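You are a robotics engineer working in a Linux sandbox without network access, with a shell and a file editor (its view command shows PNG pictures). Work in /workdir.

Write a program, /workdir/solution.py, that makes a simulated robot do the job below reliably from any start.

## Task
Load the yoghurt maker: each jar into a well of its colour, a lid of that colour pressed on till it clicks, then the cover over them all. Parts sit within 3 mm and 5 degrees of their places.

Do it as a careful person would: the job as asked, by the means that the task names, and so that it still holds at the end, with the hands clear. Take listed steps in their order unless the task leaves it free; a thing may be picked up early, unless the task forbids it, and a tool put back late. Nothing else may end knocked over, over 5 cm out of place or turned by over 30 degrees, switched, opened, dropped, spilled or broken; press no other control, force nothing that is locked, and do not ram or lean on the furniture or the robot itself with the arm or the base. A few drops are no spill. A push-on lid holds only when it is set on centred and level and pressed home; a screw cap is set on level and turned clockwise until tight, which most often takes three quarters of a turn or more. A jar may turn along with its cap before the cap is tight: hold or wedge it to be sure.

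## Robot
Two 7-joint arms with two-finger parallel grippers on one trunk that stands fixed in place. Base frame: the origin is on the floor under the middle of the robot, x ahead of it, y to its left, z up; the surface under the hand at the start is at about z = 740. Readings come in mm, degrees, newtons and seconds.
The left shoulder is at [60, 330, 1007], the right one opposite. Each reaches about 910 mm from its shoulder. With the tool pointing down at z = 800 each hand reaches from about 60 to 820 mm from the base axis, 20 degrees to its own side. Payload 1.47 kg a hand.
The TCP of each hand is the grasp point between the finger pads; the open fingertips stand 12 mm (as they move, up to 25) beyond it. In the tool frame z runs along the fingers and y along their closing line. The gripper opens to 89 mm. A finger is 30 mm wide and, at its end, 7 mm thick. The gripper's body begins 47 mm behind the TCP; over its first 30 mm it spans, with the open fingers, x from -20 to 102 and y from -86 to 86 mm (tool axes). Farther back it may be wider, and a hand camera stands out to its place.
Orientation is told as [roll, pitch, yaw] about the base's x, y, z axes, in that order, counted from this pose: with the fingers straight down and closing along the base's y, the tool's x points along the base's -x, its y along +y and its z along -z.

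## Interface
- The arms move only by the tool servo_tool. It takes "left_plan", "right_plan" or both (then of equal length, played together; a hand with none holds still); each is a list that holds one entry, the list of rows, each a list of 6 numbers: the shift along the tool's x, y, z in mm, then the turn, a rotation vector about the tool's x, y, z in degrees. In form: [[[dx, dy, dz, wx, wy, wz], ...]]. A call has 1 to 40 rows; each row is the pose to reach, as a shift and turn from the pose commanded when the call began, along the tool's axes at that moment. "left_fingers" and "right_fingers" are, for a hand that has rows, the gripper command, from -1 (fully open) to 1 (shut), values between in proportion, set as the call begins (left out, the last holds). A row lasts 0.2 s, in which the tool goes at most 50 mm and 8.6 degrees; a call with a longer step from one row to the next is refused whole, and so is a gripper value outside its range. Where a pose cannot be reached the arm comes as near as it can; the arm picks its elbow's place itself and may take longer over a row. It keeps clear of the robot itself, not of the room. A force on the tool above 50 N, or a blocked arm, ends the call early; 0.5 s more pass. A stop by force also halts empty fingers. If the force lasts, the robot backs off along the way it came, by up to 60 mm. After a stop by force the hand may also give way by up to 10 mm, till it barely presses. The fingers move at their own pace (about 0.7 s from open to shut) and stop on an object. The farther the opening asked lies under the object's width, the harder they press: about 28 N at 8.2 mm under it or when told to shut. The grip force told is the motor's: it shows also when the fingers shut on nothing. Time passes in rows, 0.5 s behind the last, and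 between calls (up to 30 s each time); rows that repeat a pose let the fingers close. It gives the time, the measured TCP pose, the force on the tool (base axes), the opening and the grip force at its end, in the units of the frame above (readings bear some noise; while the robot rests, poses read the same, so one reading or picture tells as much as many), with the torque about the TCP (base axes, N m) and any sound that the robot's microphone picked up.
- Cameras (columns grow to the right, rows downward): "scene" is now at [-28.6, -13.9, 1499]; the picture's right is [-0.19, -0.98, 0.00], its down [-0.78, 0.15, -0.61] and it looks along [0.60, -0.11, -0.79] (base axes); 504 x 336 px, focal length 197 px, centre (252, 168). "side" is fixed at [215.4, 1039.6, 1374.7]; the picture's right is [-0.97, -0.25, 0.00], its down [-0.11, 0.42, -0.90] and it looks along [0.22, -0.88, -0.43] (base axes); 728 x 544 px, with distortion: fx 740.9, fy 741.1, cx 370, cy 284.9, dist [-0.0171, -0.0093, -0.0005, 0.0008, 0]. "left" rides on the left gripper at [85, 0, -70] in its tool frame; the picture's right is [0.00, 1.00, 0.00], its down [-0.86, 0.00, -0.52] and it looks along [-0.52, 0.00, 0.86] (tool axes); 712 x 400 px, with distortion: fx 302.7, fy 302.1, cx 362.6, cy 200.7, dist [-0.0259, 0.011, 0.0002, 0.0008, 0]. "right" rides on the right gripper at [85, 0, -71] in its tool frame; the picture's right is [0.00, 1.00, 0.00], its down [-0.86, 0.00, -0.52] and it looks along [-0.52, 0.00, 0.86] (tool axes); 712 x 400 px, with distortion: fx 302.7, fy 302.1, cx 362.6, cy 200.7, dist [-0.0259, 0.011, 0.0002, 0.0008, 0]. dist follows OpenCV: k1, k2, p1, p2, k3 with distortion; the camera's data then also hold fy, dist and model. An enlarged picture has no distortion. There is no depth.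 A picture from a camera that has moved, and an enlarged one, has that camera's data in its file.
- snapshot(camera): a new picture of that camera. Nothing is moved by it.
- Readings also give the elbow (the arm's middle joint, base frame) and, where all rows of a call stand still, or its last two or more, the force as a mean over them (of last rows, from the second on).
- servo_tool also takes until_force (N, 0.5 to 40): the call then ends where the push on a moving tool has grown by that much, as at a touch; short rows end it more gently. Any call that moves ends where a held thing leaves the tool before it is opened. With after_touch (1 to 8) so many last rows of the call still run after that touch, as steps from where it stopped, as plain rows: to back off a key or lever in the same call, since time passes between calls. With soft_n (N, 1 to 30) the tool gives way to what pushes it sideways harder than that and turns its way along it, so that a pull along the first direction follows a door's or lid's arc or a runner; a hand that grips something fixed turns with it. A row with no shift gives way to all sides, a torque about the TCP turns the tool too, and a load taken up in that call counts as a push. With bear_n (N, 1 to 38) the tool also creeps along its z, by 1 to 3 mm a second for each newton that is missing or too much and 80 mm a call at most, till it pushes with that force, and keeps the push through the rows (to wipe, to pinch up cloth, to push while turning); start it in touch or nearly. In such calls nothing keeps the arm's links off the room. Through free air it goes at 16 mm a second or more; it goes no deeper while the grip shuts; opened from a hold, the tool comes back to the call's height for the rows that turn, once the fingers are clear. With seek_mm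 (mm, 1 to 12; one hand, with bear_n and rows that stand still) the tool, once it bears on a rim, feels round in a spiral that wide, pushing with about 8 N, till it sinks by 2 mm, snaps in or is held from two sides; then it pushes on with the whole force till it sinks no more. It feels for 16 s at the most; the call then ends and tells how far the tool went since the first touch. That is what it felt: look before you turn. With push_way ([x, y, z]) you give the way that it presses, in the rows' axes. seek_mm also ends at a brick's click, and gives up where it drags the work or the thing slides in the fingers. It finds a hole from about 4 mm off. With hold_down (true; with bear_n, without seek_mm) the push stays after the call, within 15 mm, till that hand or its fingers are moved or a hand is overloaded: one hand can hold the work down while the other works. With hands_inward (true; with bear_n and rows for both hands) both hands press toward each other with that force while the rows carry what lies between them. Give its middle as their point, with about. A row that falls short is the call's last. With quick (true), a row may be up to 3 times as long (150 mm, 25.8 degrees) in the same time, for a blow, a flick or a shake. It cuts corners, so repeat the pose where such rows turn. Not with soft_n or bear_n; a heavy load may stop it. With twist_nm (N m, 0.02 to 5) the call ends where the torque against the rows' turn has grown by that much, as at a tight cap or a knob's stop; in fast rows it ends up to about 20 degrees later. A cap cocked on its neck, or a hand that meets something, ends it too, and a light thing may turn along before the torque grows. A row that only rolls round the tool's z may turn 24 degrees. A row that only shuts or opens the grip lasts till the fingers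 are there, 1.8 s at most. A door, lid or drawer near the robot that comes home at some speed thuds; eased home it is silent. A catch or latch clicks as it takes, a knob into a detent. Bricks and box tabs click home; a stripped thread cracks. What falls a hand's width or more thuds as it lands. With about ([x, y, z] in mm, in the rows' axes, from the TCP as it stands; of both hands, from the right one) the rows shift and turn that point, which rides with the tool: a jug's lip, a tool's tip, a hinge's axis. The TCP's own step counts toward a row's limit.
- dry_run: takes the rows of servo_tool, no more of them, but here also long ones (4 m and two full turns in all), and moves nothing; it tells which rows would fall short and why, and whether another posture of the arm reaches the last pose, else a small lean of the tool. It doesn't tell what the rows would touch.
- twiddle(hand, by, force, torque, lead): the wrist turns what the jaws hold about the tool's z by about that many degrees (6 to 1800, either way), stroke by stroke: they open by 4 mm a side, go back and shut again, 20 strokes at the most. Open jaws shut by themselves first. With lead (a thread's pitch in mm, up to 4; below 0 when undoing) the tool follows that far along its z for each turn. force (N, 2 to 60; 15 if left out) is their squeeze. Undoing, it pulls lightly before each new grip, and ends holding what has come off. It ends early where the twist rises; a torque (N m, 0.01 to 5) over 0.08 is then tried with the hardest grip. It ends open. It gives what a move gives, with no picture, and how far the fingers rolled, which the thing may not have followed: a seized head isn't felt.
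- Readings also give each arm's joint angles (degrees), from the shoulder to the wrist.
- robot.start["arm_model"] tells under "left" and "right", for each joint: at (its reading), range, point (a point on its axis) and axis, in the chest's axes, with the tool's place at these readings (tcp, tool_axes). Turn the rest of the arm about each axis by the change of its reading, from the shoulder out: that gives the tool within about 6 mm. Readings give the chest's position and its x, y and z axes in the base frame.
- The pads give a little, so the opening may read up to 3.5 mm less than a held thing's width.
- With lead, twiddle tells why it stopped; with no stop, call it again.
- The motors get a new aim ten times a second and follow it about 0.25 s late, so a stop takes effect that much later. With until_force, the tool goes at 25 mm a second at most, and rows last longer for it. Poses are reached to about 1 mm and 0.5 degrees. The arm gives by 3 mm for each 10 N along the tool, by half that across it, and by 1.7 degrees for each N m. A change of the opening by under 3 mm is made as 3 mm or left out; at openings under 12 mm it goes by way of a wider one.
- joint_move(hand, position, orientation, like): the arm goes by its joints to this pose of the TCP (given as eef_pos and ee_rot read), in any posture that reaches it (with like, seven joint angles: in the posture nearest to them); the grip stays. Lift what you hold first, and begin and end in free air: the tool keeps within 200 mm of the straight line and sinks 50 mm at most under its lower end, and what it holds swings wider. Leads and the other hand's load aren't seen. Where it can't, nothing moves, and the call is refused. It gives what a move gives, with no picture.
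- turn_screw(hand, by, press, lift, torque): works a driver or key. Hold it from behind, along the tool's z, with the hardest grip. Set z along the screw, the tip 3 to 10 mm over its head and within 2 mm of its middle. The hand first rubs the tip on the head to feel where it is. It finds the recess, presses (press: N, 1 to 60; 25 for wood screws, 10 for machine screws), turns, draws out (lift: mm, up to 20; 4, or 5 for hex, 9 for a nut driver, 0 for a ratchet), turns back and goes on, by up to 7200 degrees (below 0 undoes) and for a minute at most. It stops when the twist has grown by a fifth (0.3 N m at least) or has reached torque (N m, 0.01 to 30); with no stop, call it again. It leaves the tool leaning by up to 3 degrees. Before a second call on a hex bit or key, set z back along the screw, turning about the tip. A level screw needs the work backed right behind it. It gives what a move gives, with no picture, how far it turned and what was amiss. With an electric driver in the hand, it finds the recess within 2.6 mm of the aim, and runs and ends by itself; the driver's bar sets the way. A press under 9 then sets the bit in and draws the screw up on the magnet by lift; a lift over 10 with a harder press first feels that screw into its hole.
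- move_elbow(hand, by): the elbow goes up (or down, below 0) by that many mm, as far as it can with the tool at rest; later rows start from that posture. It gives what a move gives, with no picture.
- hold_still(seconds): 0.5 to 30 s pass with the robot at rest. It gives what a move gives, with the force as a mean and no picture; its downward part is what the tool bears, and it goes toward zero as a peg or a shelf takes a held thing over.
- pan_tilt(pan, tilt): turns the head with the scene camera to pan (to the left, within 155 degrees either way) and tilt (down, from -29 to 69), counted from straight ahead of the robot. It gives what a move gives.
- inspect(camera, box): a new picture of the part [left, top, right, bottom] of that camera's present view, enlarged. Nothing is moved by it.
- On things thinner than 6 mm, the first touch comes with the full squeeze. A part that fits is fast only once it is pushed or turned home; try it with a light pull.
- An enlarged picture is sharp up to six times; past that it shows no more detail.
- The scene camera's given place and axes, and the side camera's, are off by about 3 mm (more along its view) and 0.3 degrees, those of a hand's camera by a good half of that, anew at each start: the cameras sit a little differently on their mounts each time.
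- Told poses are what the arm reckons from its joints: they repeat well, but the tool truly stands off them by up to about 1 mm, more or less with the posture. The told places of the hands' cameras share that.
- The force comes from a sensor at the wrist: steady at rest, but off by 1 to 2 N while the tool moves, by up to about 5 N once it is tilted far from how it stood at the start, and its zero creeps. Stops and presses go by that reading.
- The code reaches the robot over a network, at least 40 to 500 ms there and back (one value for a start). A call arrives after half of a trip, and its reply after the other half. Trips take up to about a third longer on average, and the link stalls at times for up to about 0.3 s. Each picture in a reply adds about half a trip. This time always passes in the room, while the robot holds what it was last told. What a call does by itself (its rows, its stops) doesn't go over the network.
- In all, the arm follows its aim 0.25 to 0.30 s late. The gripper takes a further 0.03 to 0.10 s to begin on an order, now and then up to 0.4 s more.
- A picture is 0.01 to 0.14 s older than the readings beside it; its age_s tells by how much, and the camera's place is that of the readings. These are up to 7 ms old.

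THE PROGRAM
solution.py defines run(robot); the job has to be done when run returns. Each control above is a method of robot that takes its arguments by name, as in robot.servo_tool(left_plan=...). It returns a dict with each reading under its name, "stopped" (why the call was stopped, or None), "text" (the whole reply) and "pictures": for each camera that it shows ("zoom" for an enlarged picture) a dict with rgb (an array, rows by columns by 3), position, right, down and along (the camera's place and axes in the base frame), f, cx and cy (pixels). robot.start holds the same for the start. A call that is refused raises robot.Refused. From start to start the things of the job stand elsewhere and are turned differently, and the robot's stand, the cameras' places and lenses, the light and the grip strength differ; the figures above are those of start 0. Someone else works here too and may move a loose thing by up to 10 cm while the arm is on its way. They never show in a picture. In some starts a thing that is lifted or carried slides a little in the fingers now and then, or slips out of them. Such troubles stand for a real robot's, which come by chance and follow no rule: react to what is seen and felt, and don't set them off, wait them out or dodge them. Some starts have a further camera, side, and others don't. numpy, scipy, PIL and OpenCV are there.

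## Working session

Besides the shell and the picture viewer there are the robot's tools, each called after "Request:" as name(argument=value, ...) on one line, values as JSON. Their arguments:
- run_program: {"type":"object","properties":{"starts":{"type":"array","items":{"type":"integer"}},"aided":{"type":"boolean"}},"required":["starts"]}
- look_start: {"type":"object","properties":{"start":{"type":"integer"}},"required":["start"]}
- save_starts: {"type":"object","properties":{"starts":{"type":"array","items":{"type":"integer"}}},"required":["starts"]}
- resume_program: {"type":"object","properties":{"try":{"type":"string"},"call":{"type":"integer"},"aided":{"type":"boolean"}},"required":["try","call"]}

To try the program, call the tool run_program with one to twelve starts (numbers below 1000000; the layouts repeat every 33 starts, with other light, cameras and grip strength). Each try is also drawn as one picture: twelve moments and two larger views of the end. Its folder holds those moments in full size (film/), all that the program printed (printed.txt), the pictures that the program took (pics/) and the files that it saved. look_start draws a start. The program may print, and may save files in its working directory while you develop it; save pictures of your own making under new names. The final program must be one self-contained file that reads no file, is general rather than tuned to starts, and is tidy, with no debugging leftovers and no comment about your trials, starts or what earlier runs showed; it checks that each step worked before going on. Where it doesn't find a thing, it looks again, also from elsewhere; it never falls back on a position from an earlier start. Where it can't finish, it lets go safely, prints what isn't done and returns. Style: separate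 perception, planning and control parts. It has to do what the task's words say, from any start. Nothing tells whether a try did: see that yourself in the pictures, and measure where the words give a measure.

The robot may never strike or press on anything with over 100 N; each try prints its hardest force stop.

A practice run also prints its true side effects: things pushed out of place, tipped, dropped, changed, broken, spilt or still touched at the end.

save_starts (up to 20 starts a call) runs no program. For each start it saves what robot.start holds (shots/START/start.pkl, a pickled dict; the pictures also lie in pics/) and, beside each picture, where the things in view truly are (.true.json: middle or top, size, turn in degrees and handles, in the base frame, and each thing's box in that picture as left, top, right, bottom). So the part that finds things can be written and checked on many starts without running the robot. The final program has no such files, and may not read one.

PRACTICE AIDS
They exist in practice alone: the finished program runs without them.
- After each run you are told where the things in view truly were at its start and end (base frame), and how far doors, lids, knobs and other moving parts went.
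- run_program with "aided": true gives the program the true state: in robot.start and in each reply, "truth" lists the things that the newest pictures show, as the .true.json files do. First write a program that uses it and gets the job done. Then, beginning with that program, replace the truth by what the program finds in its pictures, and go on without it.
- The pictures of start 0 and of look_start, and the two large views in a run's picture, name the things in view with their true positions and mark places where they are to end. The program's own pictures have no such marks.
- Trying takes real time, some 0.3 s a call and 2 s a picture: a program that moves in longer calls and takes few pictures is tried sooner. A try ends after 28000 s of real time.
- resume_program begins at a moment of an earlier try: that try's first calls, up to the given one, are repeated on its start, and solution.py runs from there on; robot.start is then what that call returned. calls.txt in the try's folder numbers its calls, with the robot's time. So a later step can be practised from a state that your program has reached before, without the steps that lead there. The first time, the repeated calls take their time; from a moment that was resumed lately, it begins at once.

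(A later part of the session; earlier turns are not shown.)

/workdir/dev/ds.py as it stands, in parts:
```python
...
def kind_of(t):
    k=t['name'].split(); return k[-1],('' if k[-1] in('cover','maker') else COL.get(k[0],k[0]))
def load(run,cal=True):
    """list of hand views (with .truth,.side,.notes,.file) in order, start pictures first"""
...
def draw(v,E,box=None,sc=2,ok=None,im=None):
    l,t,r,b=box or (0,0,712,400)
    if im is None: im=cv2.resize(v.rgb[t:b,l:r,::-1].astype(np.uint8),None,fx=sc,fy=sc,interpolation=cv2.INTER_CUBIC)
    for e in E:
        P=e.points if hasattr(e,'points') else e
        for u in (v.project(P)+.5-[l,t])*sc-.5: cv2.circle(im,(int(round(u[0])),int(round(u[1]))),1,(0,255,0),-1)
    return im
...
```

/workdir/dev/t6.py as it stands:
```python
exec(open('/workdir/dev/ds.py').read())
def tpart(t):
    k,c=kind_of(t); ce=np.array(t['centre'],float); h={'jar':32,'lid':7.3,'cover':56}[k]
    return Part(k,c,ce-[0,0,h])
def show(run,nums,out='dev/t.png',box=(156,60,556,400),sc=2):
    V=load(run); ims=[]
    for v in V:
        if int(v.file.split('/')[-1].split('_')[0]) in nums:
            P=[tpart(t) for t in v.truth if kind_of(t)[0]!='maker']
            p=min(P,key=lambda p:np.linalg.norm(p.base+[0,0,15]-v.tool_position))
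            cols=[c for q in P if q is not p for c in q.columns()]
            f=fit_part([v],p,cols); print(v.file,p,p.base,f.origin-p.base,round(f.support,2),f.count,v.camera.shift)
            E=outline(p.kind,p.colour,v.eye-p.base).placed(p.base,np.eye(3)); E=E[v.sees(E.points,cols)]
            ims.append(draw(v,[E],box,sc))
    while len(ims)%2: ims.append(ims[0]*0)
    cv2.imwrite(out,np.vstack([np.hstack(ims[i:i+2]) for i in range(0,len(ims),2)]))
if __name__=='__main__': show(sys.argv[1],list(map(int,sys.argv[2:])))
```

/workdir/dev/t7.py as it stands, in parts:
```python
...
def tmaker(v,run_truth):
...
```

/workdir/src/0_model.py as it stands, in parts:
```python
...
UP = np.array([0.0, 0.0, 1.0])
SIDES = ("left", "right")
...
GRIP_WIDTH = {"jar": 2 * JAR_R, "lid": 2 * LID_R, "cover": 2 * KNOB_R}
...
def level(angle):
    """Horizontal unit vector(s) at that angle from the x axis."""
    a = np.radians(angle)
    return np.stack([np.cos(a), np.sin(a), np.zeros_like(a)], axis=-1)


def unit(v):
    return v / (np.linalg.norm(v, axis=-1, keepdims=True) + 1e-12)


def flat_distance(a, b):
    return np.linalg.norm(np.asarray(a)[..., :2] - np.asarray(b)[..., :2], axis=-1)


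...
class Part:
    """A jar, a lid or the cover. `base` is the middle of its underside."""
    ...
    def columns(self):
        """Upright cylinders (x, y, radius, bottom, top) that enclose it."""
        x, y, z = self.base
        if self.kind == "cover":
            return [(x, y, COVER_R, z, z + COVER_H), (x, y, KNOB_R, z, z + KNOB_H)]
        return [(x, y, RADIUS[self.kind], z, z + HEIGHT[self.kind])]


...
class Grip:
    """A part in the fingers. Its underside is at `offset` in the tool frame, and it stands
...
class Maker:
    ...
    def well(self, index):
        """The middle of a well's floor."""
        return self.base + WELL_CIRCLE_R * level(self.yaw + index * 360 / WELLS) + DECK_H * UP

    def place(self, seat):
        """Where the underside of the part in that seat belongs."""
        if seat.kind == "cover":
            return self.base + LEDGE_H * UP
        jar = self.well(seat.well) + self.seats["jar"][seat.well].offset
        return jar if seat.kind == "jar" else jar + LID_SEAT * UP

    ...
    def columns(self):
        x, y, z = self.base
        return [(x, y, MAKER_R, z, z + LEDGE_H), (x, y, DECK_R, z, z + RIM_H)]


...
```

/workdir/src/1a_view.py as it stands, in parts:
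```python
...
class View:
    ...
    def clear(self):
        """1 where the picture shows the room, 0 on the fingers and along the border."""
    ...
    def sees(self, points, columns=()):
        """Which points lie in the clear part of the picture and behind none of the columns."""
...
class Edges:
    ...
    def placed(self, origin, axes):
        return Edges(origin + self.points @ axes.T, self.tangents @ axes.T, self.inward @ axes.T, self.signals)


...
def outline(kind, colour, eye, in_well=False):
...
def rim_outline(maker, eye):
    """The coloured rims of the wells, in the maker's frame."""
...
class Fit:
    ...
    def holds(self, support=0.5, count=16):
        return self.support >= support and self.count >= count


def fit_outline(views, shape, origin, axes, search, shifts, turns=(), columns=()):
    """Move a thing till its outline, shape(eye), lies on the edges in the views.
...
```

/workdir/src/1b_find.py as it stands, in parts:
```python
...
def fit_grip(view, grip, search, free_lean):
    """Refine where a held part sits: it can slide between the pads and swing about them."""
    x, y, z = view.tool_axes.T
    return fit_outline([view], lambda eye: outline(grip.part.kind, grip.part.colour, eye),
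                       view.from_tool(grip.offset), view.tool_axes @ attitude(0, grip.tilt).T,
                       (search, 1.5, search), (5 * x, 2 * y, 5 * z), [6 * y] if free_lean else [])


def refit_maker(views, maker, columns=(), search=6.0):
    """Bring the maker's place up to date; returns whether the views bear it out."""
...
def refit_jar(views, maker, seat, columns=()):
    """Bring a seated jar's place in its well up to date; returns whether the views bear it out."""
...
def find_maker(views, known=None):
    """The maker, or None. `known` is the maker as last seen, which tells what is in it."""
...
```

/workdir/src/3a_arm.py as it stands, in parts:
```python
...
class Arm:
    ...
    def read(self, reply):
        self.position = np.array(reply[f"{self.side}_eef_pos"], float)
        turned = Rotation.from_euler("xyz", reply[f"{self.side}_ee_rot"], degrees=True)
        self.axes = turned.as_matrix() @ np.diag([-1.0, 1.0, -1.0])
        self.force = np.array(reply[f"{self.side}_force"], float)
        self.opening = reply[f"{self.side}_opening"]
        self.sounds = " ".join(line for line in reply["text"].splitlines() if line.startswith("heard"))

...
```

View /workdir/dev/t.png

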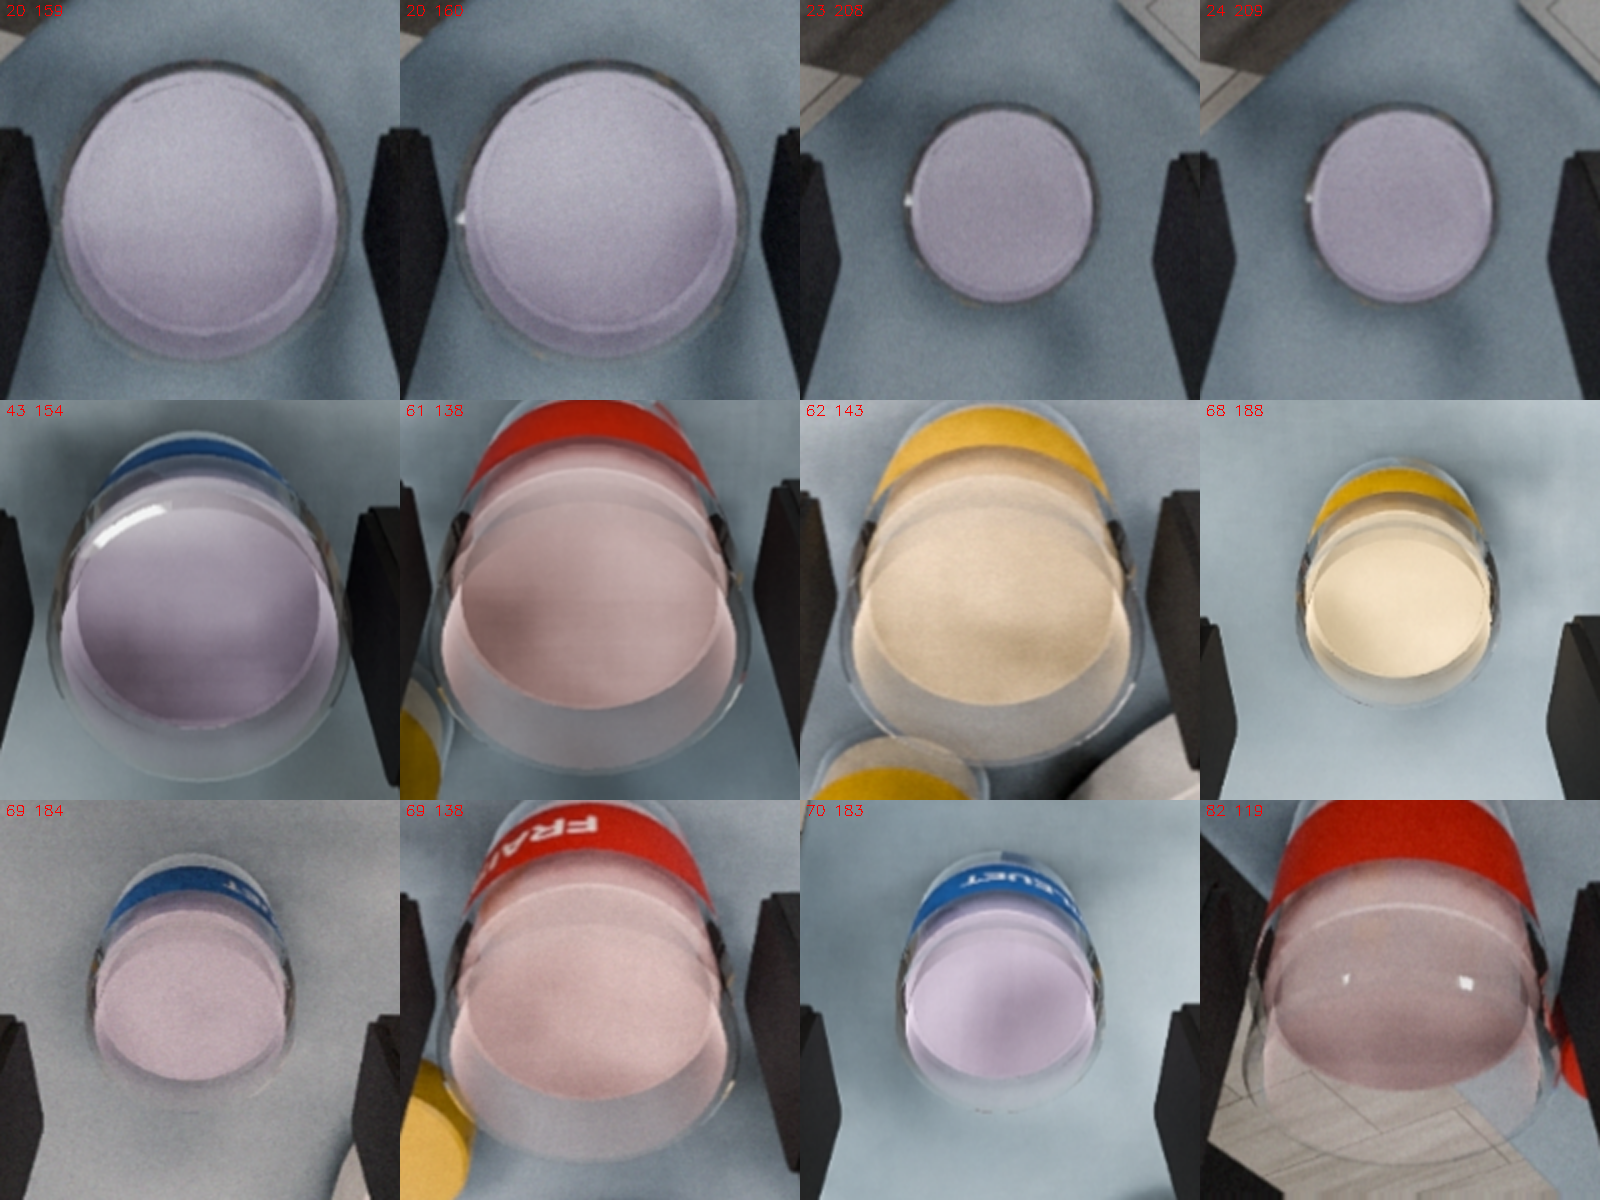

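```bash
cd /workdir; cat > dev/slide.py <<'E'
"""held parts in the tool frame over time; parts moved by others"""
import pickle,sys,numpy as np
from scipy.spatial.transform import Rotation
np.set_printoptions(precision=1,suppress=True,linewidth=200)
def rot(rpy): return Rotation.from_euler('xyz',rpy,degrees=True).as_matrix()@np.diag([-1.,1,-1])
for run in sys.argv[1:]:
    L=[l for l in pickle.load(open(run+'/log.pkl','rb')) if l[0]!='note']
    held={}; 
    for i,(n,k,r) in enumerate(L):
        if n!='servo_tool' or 'truth' not in r: continue
        s='left' if 'left_plan' in k else 'right'
        p=np.array(r[s+'_eef_pos']); R=rot(r[s+'_ee_rot'])
        if r[s+'_grip_force']>20 and r[s+'_opening']>20:
            T=[t for t in r['truth'] if not t['name'].endswith('maker')]
            if s in held: T=[t for t in T if t['name']==held[s][0]]
            if not T: continue
            t=min(T,key=lambda t:np.linalg.norm(np.array(t['centre'])-p+[0,0,-20])); o=(np.array(t['centre'])-p)@R
            if s not in held: held[s]=[t['name'],o,t['tilt'],r['time_s'],p]
            elif np.linalg.norm(o-held[s][1])>2.8 or abs(t['tilt']-held[s][2])>1.5:
                print(run,i,t['name'],'slid',o-held[s][1],'tilt',held[s][2],'->',t['tilt'],'after',round(r['time_s']-held[s][3],1),'s F',r[s+'_force'],'hand tilt',round(np.degrees(np.arccos(-R[2,2]))))
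                held[s][1:3]=o,t['tilt']
        else: held.pop(s,None)
E
python3 dev/slide.py runs/012* runs/013*
```

```text
runs/012_start99 56 strawberry yoghurt jar slid [-0.5  0.8  4.5] tilt 0 -> 0 after 8.2 s F [0.5, 0.1, -1.3] hand tilt 0
runs/013_start1 117 maple yoghurt jar slid [-1.3 -0.7  2.5] tilt 0 -> 0 after 6.6 s F [0.2, 0.1, -1.9] hand tilt 10
runs/013_start2 189 blueberry yoghurt jar slid [-1.4 -1.2 -1.1] tilt 0 -> 4 after 7.6 s F [0.1, 0.2, -1.3] hand tilt 39
runs/013_start3 310 maple yoghurt jar slid [-0.3  0.  -0.4] tilt 0 -> 2 after 15.3 s F [0.0, 0.2, -1.6] hand tilt 2
runs/013_start3 311 maple yoghurt jar slid [0.6 0.1 0.5] tilt 2 -> 0 after 19.2 s F [0.5, -0.4, -0.1] hand tilt 2
runs/013_start4 235 yellow jar lid slid [0.3 0.2 0.9] tilt 0 -> 11 after 16.1 s F [-0.1, 0.0, 0.3] hand tilt 5
runs/013_start4 237 yellow jar lid slid [-0.5 -0.6 -0.4] tilt 11 -> 2 after 19.1 s F [-2.8, -1.1, 9.4] hand tilt 6
runs/013_start4 240 yellow jar lid slid [-0.1  0.3 -4.9] tilt 2 -> 1 after 23.8 s F [-7.8, -1.9, 18.4] hand tilt 6
runs/013_start4 241 yellow jar lid slid [-2.1 -0.  -1.8] tilt 1 -> 1 after 25.4 s F [-7.3, -1.6, 20.5] hand tilt 6
runs/013_start4 242 yellow jar lid slid [ 0.1  0.9 -3.8] tilt 1 -> 1 after 27.0 s F [-6.7, -0.9, 20.4] hand tilt 6
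runs/013_start4 243 yellow jar lid slid [-1.  -1.1 -3.4] tilt 1 -> 1 after 28.5 s F [-4.9, -0.1, 20.7] hand tilt 6
runs/013_start4 244 yellow jar lid slid [-0.3 -0.  -4.3] tilt 1 -> 1 after 30.1 s F [-4.7, -0.1, 19.4] hand tilt 6
runs/013_start4 323 yellow jar lid slid [-0.2  0.2  0.1] tilt 0 -> 11 after 17.5 s F [0.4, -0.8, 0.6] hand tilt 0
runs/013_start4 325 yellow jar lid slid [ 0.1 -0.1 -0.5] tilt 11 -> 3 after 20.6 s F [-1.3, 0.8, 8.6] hand tilt 0
runs/013_start4 327 yellow jar lid slid [ 0.1 -0.2 -0.1] tilt 3 -> 0 after 23.7 s F [-4.6, 3.5, 18.0] hand tilt 0
runs/013_start4 348 red jar lid slid [-0.2 -0.2  0. ] tilt 0 -> 2 after 15.8 s F [-0.8, 0.0, 0.5] hand tilt 0
runs/013_start4 352 red jar lid slid [-1.3  1.2 -3.3] tilt 2 -> 0 after 22.0 s F [-7.7, -2.2, 20.6] hand tilt 1
runs/013_start4 353 red jar lid slid [-1.9 -0.3 -3.3] tilt 0 -> 0 after 23.5 s F [-7.0, -1.7, 20.5] hand tilt 1
runs/013_start4 373 yellow jar lid slid [ 0.1 -0.3  0.4] tilt 0 -> 7 after 15.2 s F [-0.1, 0.2, -0.4] hand tilt 0
runs/013_start4 376 yellow jar lid slid [-0.2 -0.1  0.1] tilt 7 -> 3 after 19.9 s F [-5.6, -3.2, 15.9] hand tilt 1
runs/013_start4 392 blue jar lid slid [0.6 0.2 0.4] tilt 0 -> 6 after 6.9 s F [0.3, -0.8, -0.2] hand tilt 4
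runs/013_start4 399 blue jar lid slid [-0.1  0.6 -0. ] tilt 6 -> 10 after 17.9 s F [-0.8, 0.0, 6.1] hand tilt 4
runs/013_start4 400 blue jar lid slid [-0.5 -0.4  0.4] tilt 10 -> 15 after 19.4 s F [-0.5, -0.9, 8.0] hand tilt 4
runs/013_start4 401 blue jar lid slid [ 0.7  0.8 -0.3] tilt 15 -> 17 after 20.9 s F [-1.5, 0.6, 12.8] hand tilt 4
runs/013_start4 403 blue jar lid slid [-0.3  0.1 -1. ] tilt 17 -> 21 after 24.1 s F [-5.5, 3.3, 21.2] hand tilt 4
runs/013_start4 404 blue jar lid slid [ 0.2 -0.5 -1.7] tilt 21 -> 25 after 25.6 s F [-2.4, 0.7, 20.9] hand tilt 5
runs/013_start4 407 blue jar lid slid [  1.6  -0.4 -14.8] tilt 25 -> 28 after 30.3 s F [-1.0, -0.2, 17.6] hand tilt 5
runs/013_start4 409 blue jar lid slid [ 0.4  0.3 -1.8] tilt 28 -> 33 after 33.8 s F [0.3, -1.1, -0.5] hand tilt 4
runs/013_start4 413 blue jar lid slid [-0.5 -0.7 -1. ] tilt 33 -> 36 after 43.4 s F [0.2, -1.1, 1.8] hand tilt 1
runs/013_start4 416 blue jar lid slid [-0.2  0.7 -0. ] tilt 36 -> 38 after 48.1 s F [0.5, -0.8, 0.2] hand tilt 1
runs/013_start4 418 blue jar lid slid [-0.  -0.7  0.4] tilt 38 -> 36 after 51.0 s F [0.2, -0.3, 1.9] hand tilt 1
```

```bash
cd /workdir; python3 dev/lg.py runs/013_start4 226 240 | cut -c1-170;  python3 dev/lg.py runs/013_start4 386 400 | cut -c1-170; cat > dev/t10.py <<'E'
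exec(open('/workdir/dev/t7.py').read().split("if __name__")[0])
def cases(run,kind):
    """views in which a part of that kind is held"""
    V=load(run); first=V[2:13]; m0=find_maker(first)
    for v in V:
        if abs(v.opening-GRIP_WIDTH[kind])>1.5: continue
        T=[t for t in v.truth if kind_of(t)[0]==kind]
        if not T: continue
        t=min(T,key=lambda t:np.linalg.norm(np.array(t['centre'])-v.tool_position))
        if np.linalg.norm(np.array(t['centre'])-v.tool_position)>(40 if kind!='cover' else 90): continue
        yield v,t,tpart(t),tmaker(v,m0)
if __name__=='__main__':
    ims=[]
    for v,t,p,mk in cases('runs/013_start4','lid'):
        if not mk or not 835<p.base[2]<853: continue
        seat=min(mk.seats['jar'],key=lambda s:flat_distance(mk.place(s),p.base))
        jt=min((tpart(q) for q in v.truth if kind_of(q)[0]=='jar'),key=lambda q:flat_distance(q.base,p.base))
        x,y,z=v.tool_axes.T; tilt=np.degrees(np.arctan2(x[2],-z[2]))
        g=Grip(p,(p.base-v.tool_position)@v.tool_axes,tilt,0); f=fit_grip(v,g,9,True); f2=fit_grip(v,g,9,False)
        hid=Part('lid','',f.origin).columns()
        ok=refit_maker([v],mk,hid); ok2=refit_jar([v],mk,seat,hid)
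        est=mk.place(seat)
        hd=level(np.degrees(np.arctan2(x[1],x[0]))); F=np.array([hd,np.cross(UP,hd),UP])
        print(v.file[-14:],p.colour,'true tilt',t['tilt'],'lean',np.degrees(np.arcsin(f.axes[:,2]@hd)).round(1),'sup',round(f.support,2),'lid err',F@(f.origin-p.base),F@(f2.origin-p.base),'well',F@(mk.well(seat.well)-jt.base),'jar',F@(est-jt.base),ok,ok2)
        E1=outline('lid',p.colour,(v.eye-f.origin)@f.axes).placed(f.origin,f.axes)
        E2=outline('jar',jt.colour,v.eye-est,True).placed(est,np.eye(3)); E2=E2[v.sees(E2.points,hid)]
        ims.append(draw(v,[E1,E2],(226,60,496,340),2))
    while len(ims)%3: ims.append(ims[0]*0)
    cv2.imwrite('dev/t.png',np.vstack([np.hstack(ims[i:i+3]) for i in range(0,len(ims),3)]))
E
python3 dev/t10.py
```

```text
226 servo r 4 {'right_fingers': 1.0} t 438.4 [ 400.3 -186.9  764. ] [   0.     5.  -157.1] F [0.1 0.2 0.1] o 55.9 g 27.8 
227 snapshot right 265_right.png
228 servo r 8 {} t 441.4 [ 400.3 -186.3  889. ] [   0.     5.  -157.1] F [ 0.3 -0.1 -0.4] o 55.9 g 28.1 
229 servo r 16 {} t 445.3 [ 647.3 -124.1  885.6] [  -0.1    5.3 -130.9] F [ 0.   0.2 -0.1] o 55.9 g 28.0 
230 snapshot right 268_right.png
231 servo r 4 {} t 447.2 [ 647.6 -123.8  881.3] [  -0.2    4.7 -130.3] F [-0.1  0.1 -0.2] o 55.9 g 27.7 
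232 servo r 5 {'until_force': 6.0} t 448.9 [ 646.5 -123.7  872.1] [  -0.2    4.7 -130.4] F [-0.1  0.1 -0.2] o 55.9 g 27.5 
233 snapshot right 271_right.png
234 servo r 4 {} t 450.9 [ 647.4 -123.1  870.3] [   0.2    4.9 -130.8] F [ 0.3  0.  -0.1] o 55.9 g 27.4 
235 servo r 22 {'until_force': 7.0} t 454.5 [ 648.4 -122.7  859.9] [   0.3    5.  -130.8] F [-0.1  0.   0.3] o 55.9 g 28.1 stopped in row 14 (right hand): the force on th
   note seat yellow lid of well 6 True 3.5 [-0.1  0.   0.3]
236 servo r 4 {} t 456.0 [ 648.8 -123.1  858.4] [  -0.2    5.5 -130.9] F [-1.8 -0.4  6.6] o 55.9 g 28.1 
237 servo r 4 {} t 457.5 [ 649.3 -122.9  856.5] [  -0.3    5.5 -130.9] F [-2.8 -1.1  9.4] o 55.9 g 27.5 
238 servo r 4 {} t 459.2 [ 649.3 -123.   856.4] [  -0.3    5.6 -130.9] F [-5.9 -1.7 15.2] o 55.9 g 28.2 
239 servo r 4 {} t 460.7 [ 649.6 -122.7  855.1] [  -0.3    5.6 -130.8] F [-8.3 -3.3 19.3] o 55.9 g 28.1 
240 servo r 4 {} t 462.2 [ 649.4 -122.2  851.6] [  -0.1    5.6 -130.7] F [-7.8 -1.9 18.4] o 55.9 g 28.2 
386 servo l 4 {} t 725.4 [407.3 -11.2 801. ] [  0.    9.8 140. ] F [ 0.5 -0.9  0.1] o 68.8 g 0.1 
387 servo l 12 {'until_force': 6.0} t 728.5 [407.5 -11.3 765.3] [  0.    9.8 140. ] F [ 0.  -0.4 -0.1] o 68.8 g 0.1 
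388 snapshot left 435_left.png
389 servo l 4 {'left_fingers': 1.0} t 730.8 [407.5 -11.3 765.4] [  0.    9.8 140. ] F [ 0.3 -0.7  0.2] o 55.5 g 28.3 
390 snapshot left 437_left.png
391 servo l 8 {} t 733.7 [406.5 -11.  898.3] [  0.    9.8 140. ] F [ 0.4 -0.9  0.1] o 55.5 g 27.9 
392 servo l 16 {} t 737.7 [649.8 -64.9 894.9] [ -0.2   3.8 126.6] F [ 0.3 -0.8 -0.2] o 55.5 g 27.6 
393 snapshot left 440_left.png
394 servo l 4 {} t 739.6 [652.8 -63.4 890.8] [  0.1   3.5 126.6] F [ 0.2 -0.7  0. ] o 55.5 g 27.5 
395 servo l 6 {'until_force': 6.0} t 741.6 [652.5 -63.2 878.6] [  0.1   3.5 126.6] F [ 0.5 -0.7 -0.1] o 55.5 g 27.7 
396 snapshot left 443_left.png
397 servo l 5 {} t 743.7 [653.5 -63.9 875.7] [ -0.2   3.9 126.6] F [ 0.3 -0.7  0.3] o 55.5 g 28.1 
398 servo l 22 {'until_force': 7.0} t 747.1 [653.4 -63.5 865.7] [  0.1   4.1 126.6] F [-0.1 -0.3  1.2] o 55.5 g 27.5 stopped in row 13 (left hand): the force on the tool 
   note seat blue lid of well 0 True 3.4 [-0.1 -0.3  1.2]
399 servo l 4 {} t 748.7 [653.4 -64.6 864.9] [ -0.1   3.9 126.5] F [-0.8  0.   6.1] o 55.1 g 27.7 
400 servo l 4 {} t 750.2 [653.3 -65.2 863.3] [ -0.1   4.1 126.6] F [-0.5 -0.9  8. ] o 55.1 g 27.3 Traceback (most recent call last):
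  File "/workdir/dev/t10.py", line 1, in <module>
    exec(open('/workdir/dev/t7.py').read().split("if __name__")[0])
    ~~~~^^^^^^^^^^^^^^^^^^^^^^^^^^^^^^^^^^^^^^^^^^^^^^^^^^^^^^^^^^^
  File "<string>", line 1
    exec(open('/workdir/dev/t6.py').read().split("
                                                 ^
SyntaxError: unterminated string literal (detected at line 1)
```

View /workdir/dev/t.png

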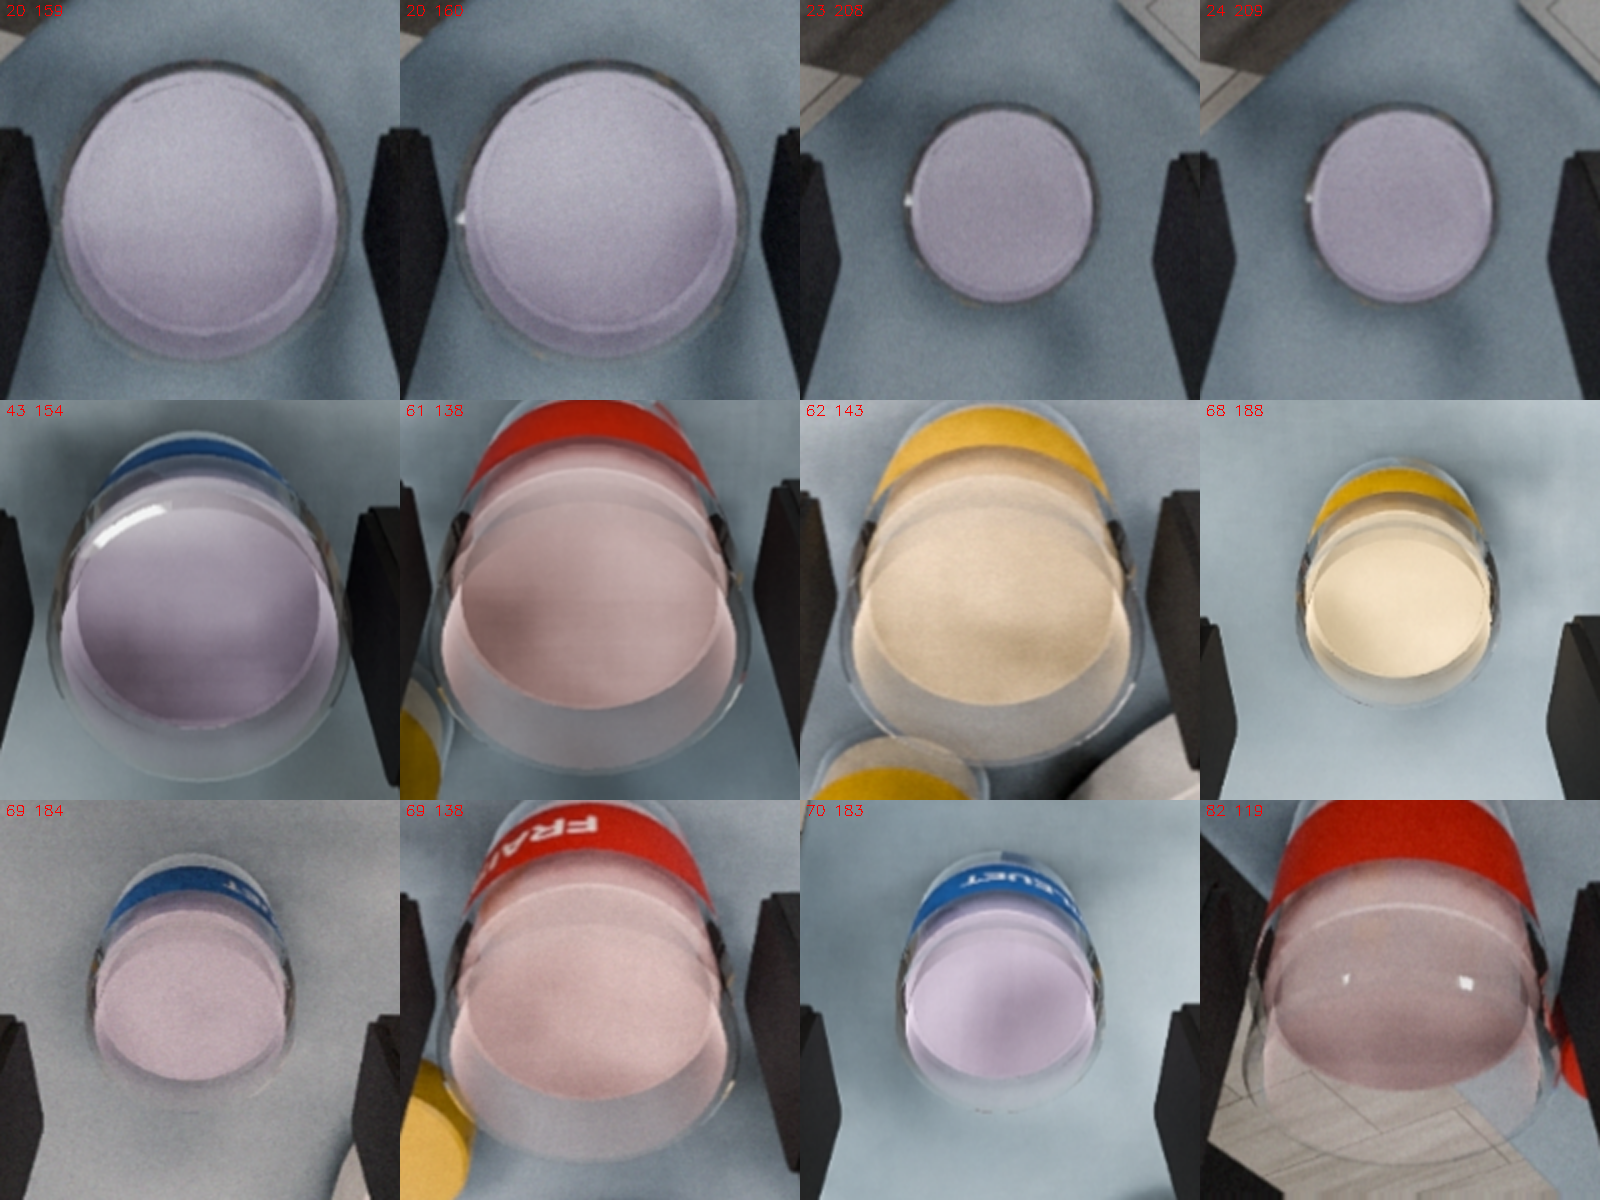

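```bash
cd /workdir; cat >> dev/ds.py <<'E'
def tpart(t):
    k,c=kind_of(t); ce=np.array(t['centre'],float); h={'jar':32,'lid':7.3,'cover':56}[k]
    return Part(k,c,ce-[0,0,h])
def num(v): return int(v.file.split('/')[-1].split('_')[0])
def tmaker(v,m0):
    m=[t for t in v.truth if kind_of(t)[0]=='maker']
    if not m: return None
    base=np.array(m[0]['centre'],float); base[2]=740
    mk=Maker(base,m0.yaw,m0.colours)
    for t in v.truth:
        k,c=kind_of(t)
        if k in('jar','lid','cover'):
            p=tpart(t)
            for s in mk.seats[k]:
                if np.linalg.norm(mk.place(s)-p.base)<4: s.filled=True
    return mk
_cache={}
def loaded(run):
    if run not in _cache:
        _cache.clear(); V=load(run); _cache[run]=V,find_maker([v for v in V[2:13]])
    return _cache[run]
def cases(run,kind):
    """views in which a part of that kind is held"""
    V,m0=loaded(run)
    for v in V:
        if abs(v.opening-GRIP_WIDTH[kind])>1.5: continue
        T=[t for t in v.truth if kind_of(t)[0]==kind]
        if not T: continue
        t=min(T,key=lambda t:np.linalg.norm(np.array(t['centre'])-v.tool_position))
        if np.linalg.norm(np.array(t['centre'])-v.tool_position)>(40 if kind!='cover' else 90): continue
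        yield v,t,tpart(t),tmaker(v,m0)
def sheet(ims,cols,out='dev/t.png'):
    ims=list(ims)
    while len(ims)%cols: ims.append(ims[0]*0)
    cv2.imwrite(out,np.vstack([np.hstack(ims[i:i+cols]) for i in range(0,len(ims),cols)]))
def hand_frame(v):
    x,y,z=v.tool_axes.T; hd=unit(np.cross(UP,y)*(1,1,0)); hd=hd if hd@x>0 else -hd
    return np.degrees(np.arctan2(x[2],-z[2])),np.array([hd,np.cross(UP,hd),UP])
E
cat > dev/t10.py <<'E'
exec(open('/workdir/dev/ds.py').read())
ims=[]
for v,t,p,mk in cases(sys.argv[1],'lid'):
    if not mk or not 835<p.base[2]<853: continue
    seat=min(mk.seats['jar'],key=lambda s:flat_distance(mk.place(s),p.base))
    jt=min((tpart(q) for q in v.truth if kind_of(q)[0]=='jar'),key=lambda q:flat_distance(q.base,p.base))
    tilt,F=hand_frame(v)
    g=Grip(p,(p.base-v.tool_position)@v.tool_axes,tilt,0); f=fit_grip(v,g,9,True); f2=fit_grip(v,g,9,False)
    hid=Part('lid','',f.origin).columns()
    ok=refit_maker([v],mk,hid); ok2=refit_jar([v],mk,seat,hid)
    est=mk.place(seat)
    print(num(v),p.colour,'tilt',t['tilt'],'lean',np.degrees(np.arcsin(f.axes[:,2]@F[0])).round(1),'sup',round(f.support,2),'lid err',F@(f.origin-p.base),F@(f2.origin-p.base),'well',F@(mk.well(seat.well)-jt.base),'jar',F@(est-jt.base),ok,ok2)
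    E1=outline('lid',p.colour,(v.eye-f.origin)@f.axes).placed(f.origin,f.axes)
    E2=outline('jar',jt.colour,v.eye-est,True).placed(est,np.eye(3)); E2=E2[v.sees(E2.points,hid)]
    ims.append(draw(v,[E1,E2],(226,60,496,340),2))
sheet(ims,3)
E
python3 dev/t10.py runs/013_start4
```

```text
271 yellow tilt 0 lean 0.4 sup 1.0 lid err [-2.74  0.19 -1.8 ] [-2.54  0.19 -1.56] well [-3.2   0.37  0.15] jar [-1.74 -0.26  0.15] True True
339 blue tilt 0 lean 0.3 sup 1.0 lid err [-2.56  0.25 -0.87] [-2.33  0.24 -0.62] well [-2.33 -0.05  0.82] jar [-1.52  0.78  0.82] True True
365 yellow tilt 0 lean 0.2 sup 0.98 lid err [-1.5   2.61 -0.19] [-1.4   2.6  -0.08] well [-0.43  2.46  0.91] jar [-0.35  2.34  0.91] True True
391 red tilt 0 lean 0.7 sup 1.0 lid err [-2.94 -0.31 -1.87] [-2.52 -0.28 -1.42] well [-3.34  0.24  0.6 ] jar [-1.46 -0.05  0.6 ] True True
417 yellow tilt 0 lean 0.3 sup 1.0 lid err [-2.95 -0.6  -0.49] [-2.78 -0.6  -0.31] well [-3.12 -0.64  0.79] jar [-1.23 -0.29  0.79] True True
443 blue tilt 6 lean -2.7 sup 0.82 lid err [-7.2   2.44 -1.74] [-9.07  2.87 -3.88] well [-2.31  2.18  0.64] jar [-0.72  1.94  0.64] True True
```

View /workdir/dev/t.png

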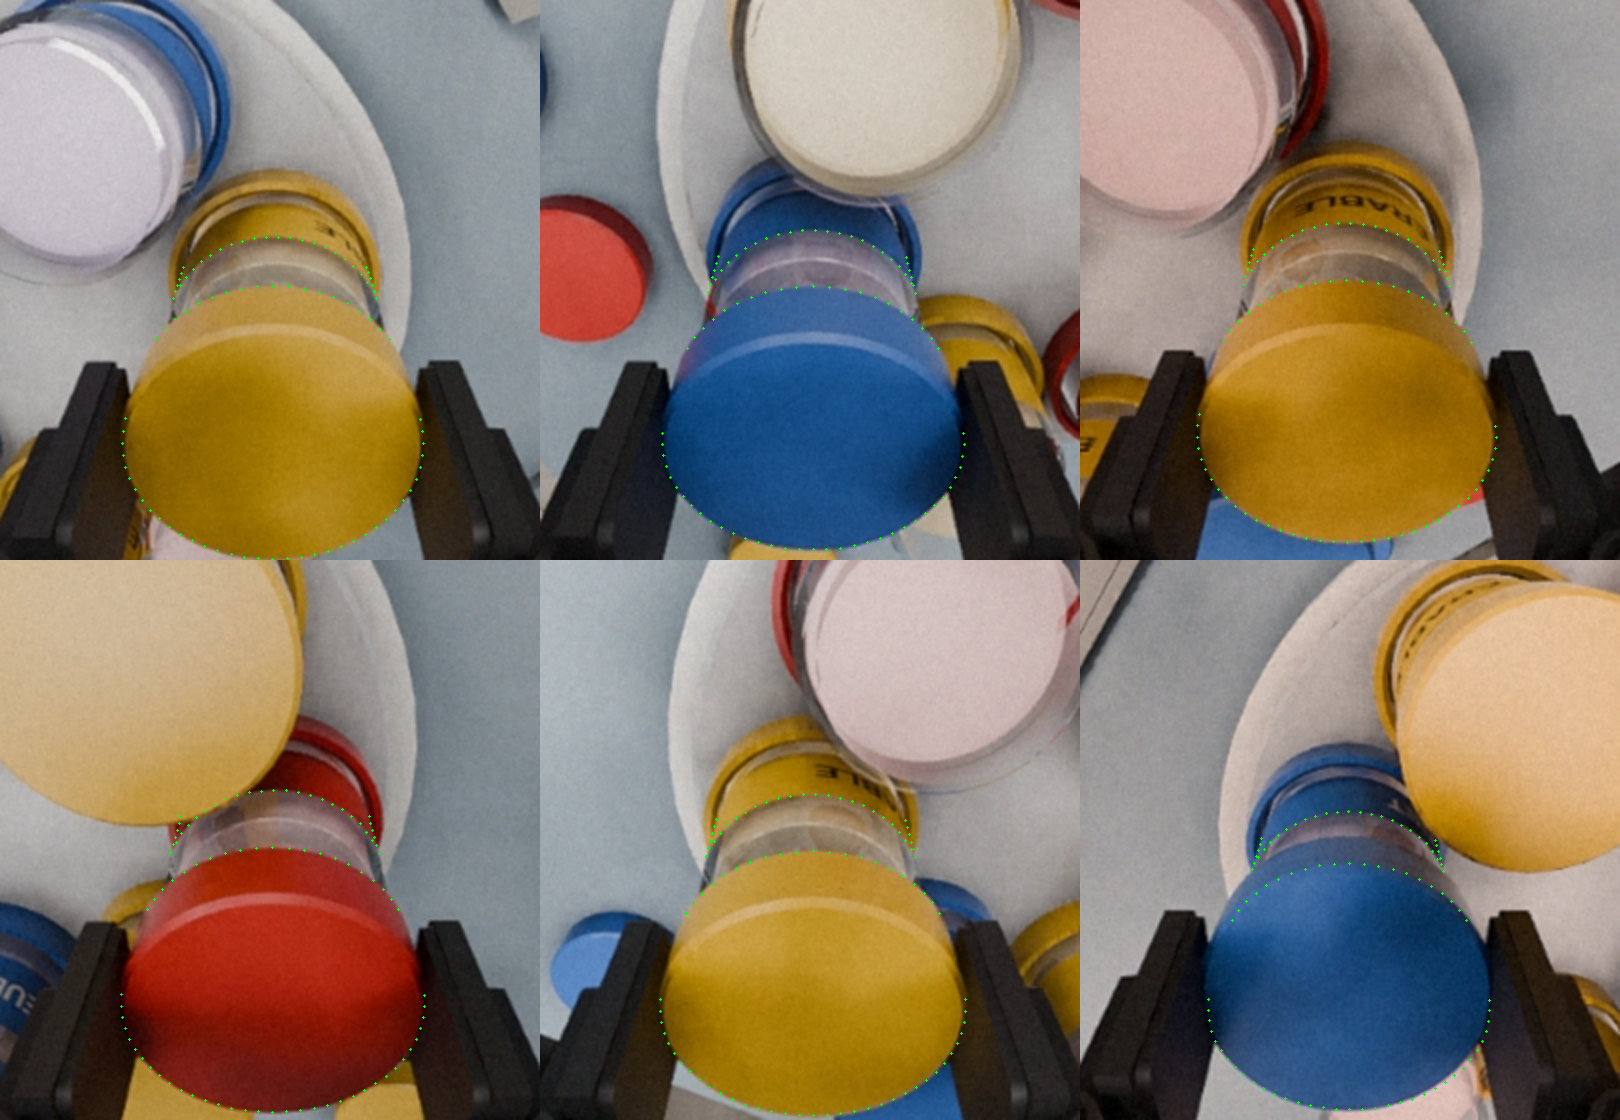

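```bash
cd /workdir; cat > dev/t11.py <<'E'
"""free-height fits of everything near the hand: errors by class, per run and arm"""
exec(open('/workdir/dev/ds.py').read())
from collections import defaultdict
def free(v,shape,p,cols,lean=False):
    tilt,F=hand_frame(v)
    return fit_outline([v],shape,p.base,np.eye(3),(5,5,0),np.diag([10,10,10]),[10*F[1]] if lean else [],cols)
ALL=defaultdict(list)
for run in sys.argv[1:]:
    V,m0=loaded(run); D=defaultdict(list)
    for v in V:
        if v.opening>88 or v.opening<10: continue
        P=[tpart(t) for t in v.truth if kind_of(t)[0]!='maker' and t['tilt']<1]
        mk=tmaker(v,m0); tilt,F=hand_frame(v)
        for p in P:
            if p.kind=='cover' or flat_distance(p.base,v.tool_position)>25: continue
            if p.kind=='lid' and p.base[2]<742: p.base[2]=740
            held=abs(v.opening-GRIP_WIDTH[p.kind])<1.5 and np.linalg.norm(p.base+[0,0,25]-v.tool_position)<40
            well=p.kind=='jar' and abs(p.base[2]-778)<1 and not held
            cols=[c for q in P if q is not p for c in q.columns()]
            f=free(v,lambda eye:outline(p.kind,p.colour,eye,well),p,cols)
            d=np.linalg.norm(v.eye-p.base)
            cl=p.kind+(' held' if held else ' well' if well else ' near' if d<175 else ' far')+(' +lid' if well and v.opening<57 else '')
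            if f.holds(.5,12): D[v.side,cl].append([*(f.origin-p.base),f.support])
        if mk and flat_distance(mk.base,v.tool_position)<110:
            axes=Rotation.from_euler("z",mk.yaw,degrees=True).as_matrix()
            f=fit_outline([v],lambda eye:rim_outline(mk,eye),mk.base,axes,(6,6,0),np.diag([8,8,8]),3*UP,[c for p in P for c in p.columns()])
            n=sum(s.filled for s in mk.seats['jar'])
            D[v.side,'maker'+(' full' if n>5 else '')].append([*(f.origin-mk.base),f.support])
    for side in SIDES:
        print(run[-8:],side[0],' | '.join(f'{cl} {len(a)}: {np.median(a,0)[2]:.1f}±{np.std(a,0)[2]:.1f}' for (s,cl),a in sorted(D.items()) if s==side))
print([t for t in V[5].truth if 'lid' in t['name']][:1])
E
python3 dev/t11.py runs/012* runs/013*
```

```text
_start99 l jar far 2: 2.0±0.1 | jar held 6: -1.9±1.4 | jar near 2: -1.8±0.1 | jar well 2: 3.3±0.1 | maker 5: -0.6±0.6 | maker full 1: 0.1±0.0
_start99 r jar far 5: 2.5±0.2 | jar held 11: -1.4±1.5 | jar near 5: 1.1±1.1 | jar well 4: 2.8±0.2 | maker 12: -0.5±0.2
3_start1 l jar far 3: 2.6±0.1 | jar held 7: 0.5±1.3 | jar near 3: 0.5±1.2 | jar well 3: 3.9±0.1 | lid near 4: -1.3±0.2 | maker 8: -0.2±0.6 | maker full 1: 0.1±0.0
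3_start1 r jar far 4: 3.1±0.3 | jar held 9: 1.2±1.5 | jar near 4: 1.5±1.1 | jar well 5: 3.5±1.2 | jar well +lid 2: 1.8±2.6 | lid held 3: -0.9±0.3 | lid near 5: -0.8±0.3 | maker 9: -0.0±0.2 | maker full 6: 0.9±0.3
3_start2 l jar far 3: 10.2±3.9 | jar held 4: 0.5±2.9 | jar near 3: 5.5±2.2 | jar well 1: 3.3±0.0 | maker 6: -1.3±0.4
3_start2 r jar far 3: 3.0±0.2 | jar held 9: 1.6±1.6 | jar near 3: 1.8±0.2 | jar well 3: 3.3±0.1 | maker 9: -0.3±0.4
3_start3 l 
3_start3 r jar far 8: 3.3±0.6 | jar held 18: -0.4±1.5 | jar near 8: 2.3±1.5 | jar well 6: 4.0±0.1 | maker 17: 0.8±0.6 | maker full 1: 1.4±0.0
3_start4 l jar far 4: 2.7±0.3 | jar held 11: -1.2±1.6 | jar near 4: 0.1±2.0 | jar well 5: 3.9±1.3 | jar well +lid 1: 0.0±0.0 | lid held 4: -0.4±0.3 | lid near 7: -0.9±0.1 | maker 11: 0.1±0.3 | maker full 6: 0.7±0.2
3_start4 r jar far 3: 2.4±0.1 | jar held 9: -1.3±0.4 | jar near 3: -1.0±0.0 | jar well 3: 3.1±0.2 | jar well +lid 8: 0.6±2.4 | lid held 12: -0.8±0.4 | lid near 12: -0.9±0.3 | maker 6: -0.0±0.3 | maker full 15: 0.8±0.3
[{'name': 'blue jar lid', 'centre': [409.0, -13.0, 747.0], 'size': [56.0, 56.0, 15.0], 'yaw': -3.0, 'tilt': 0, 'foot_top_z': [740.0, 755.0]}]
```

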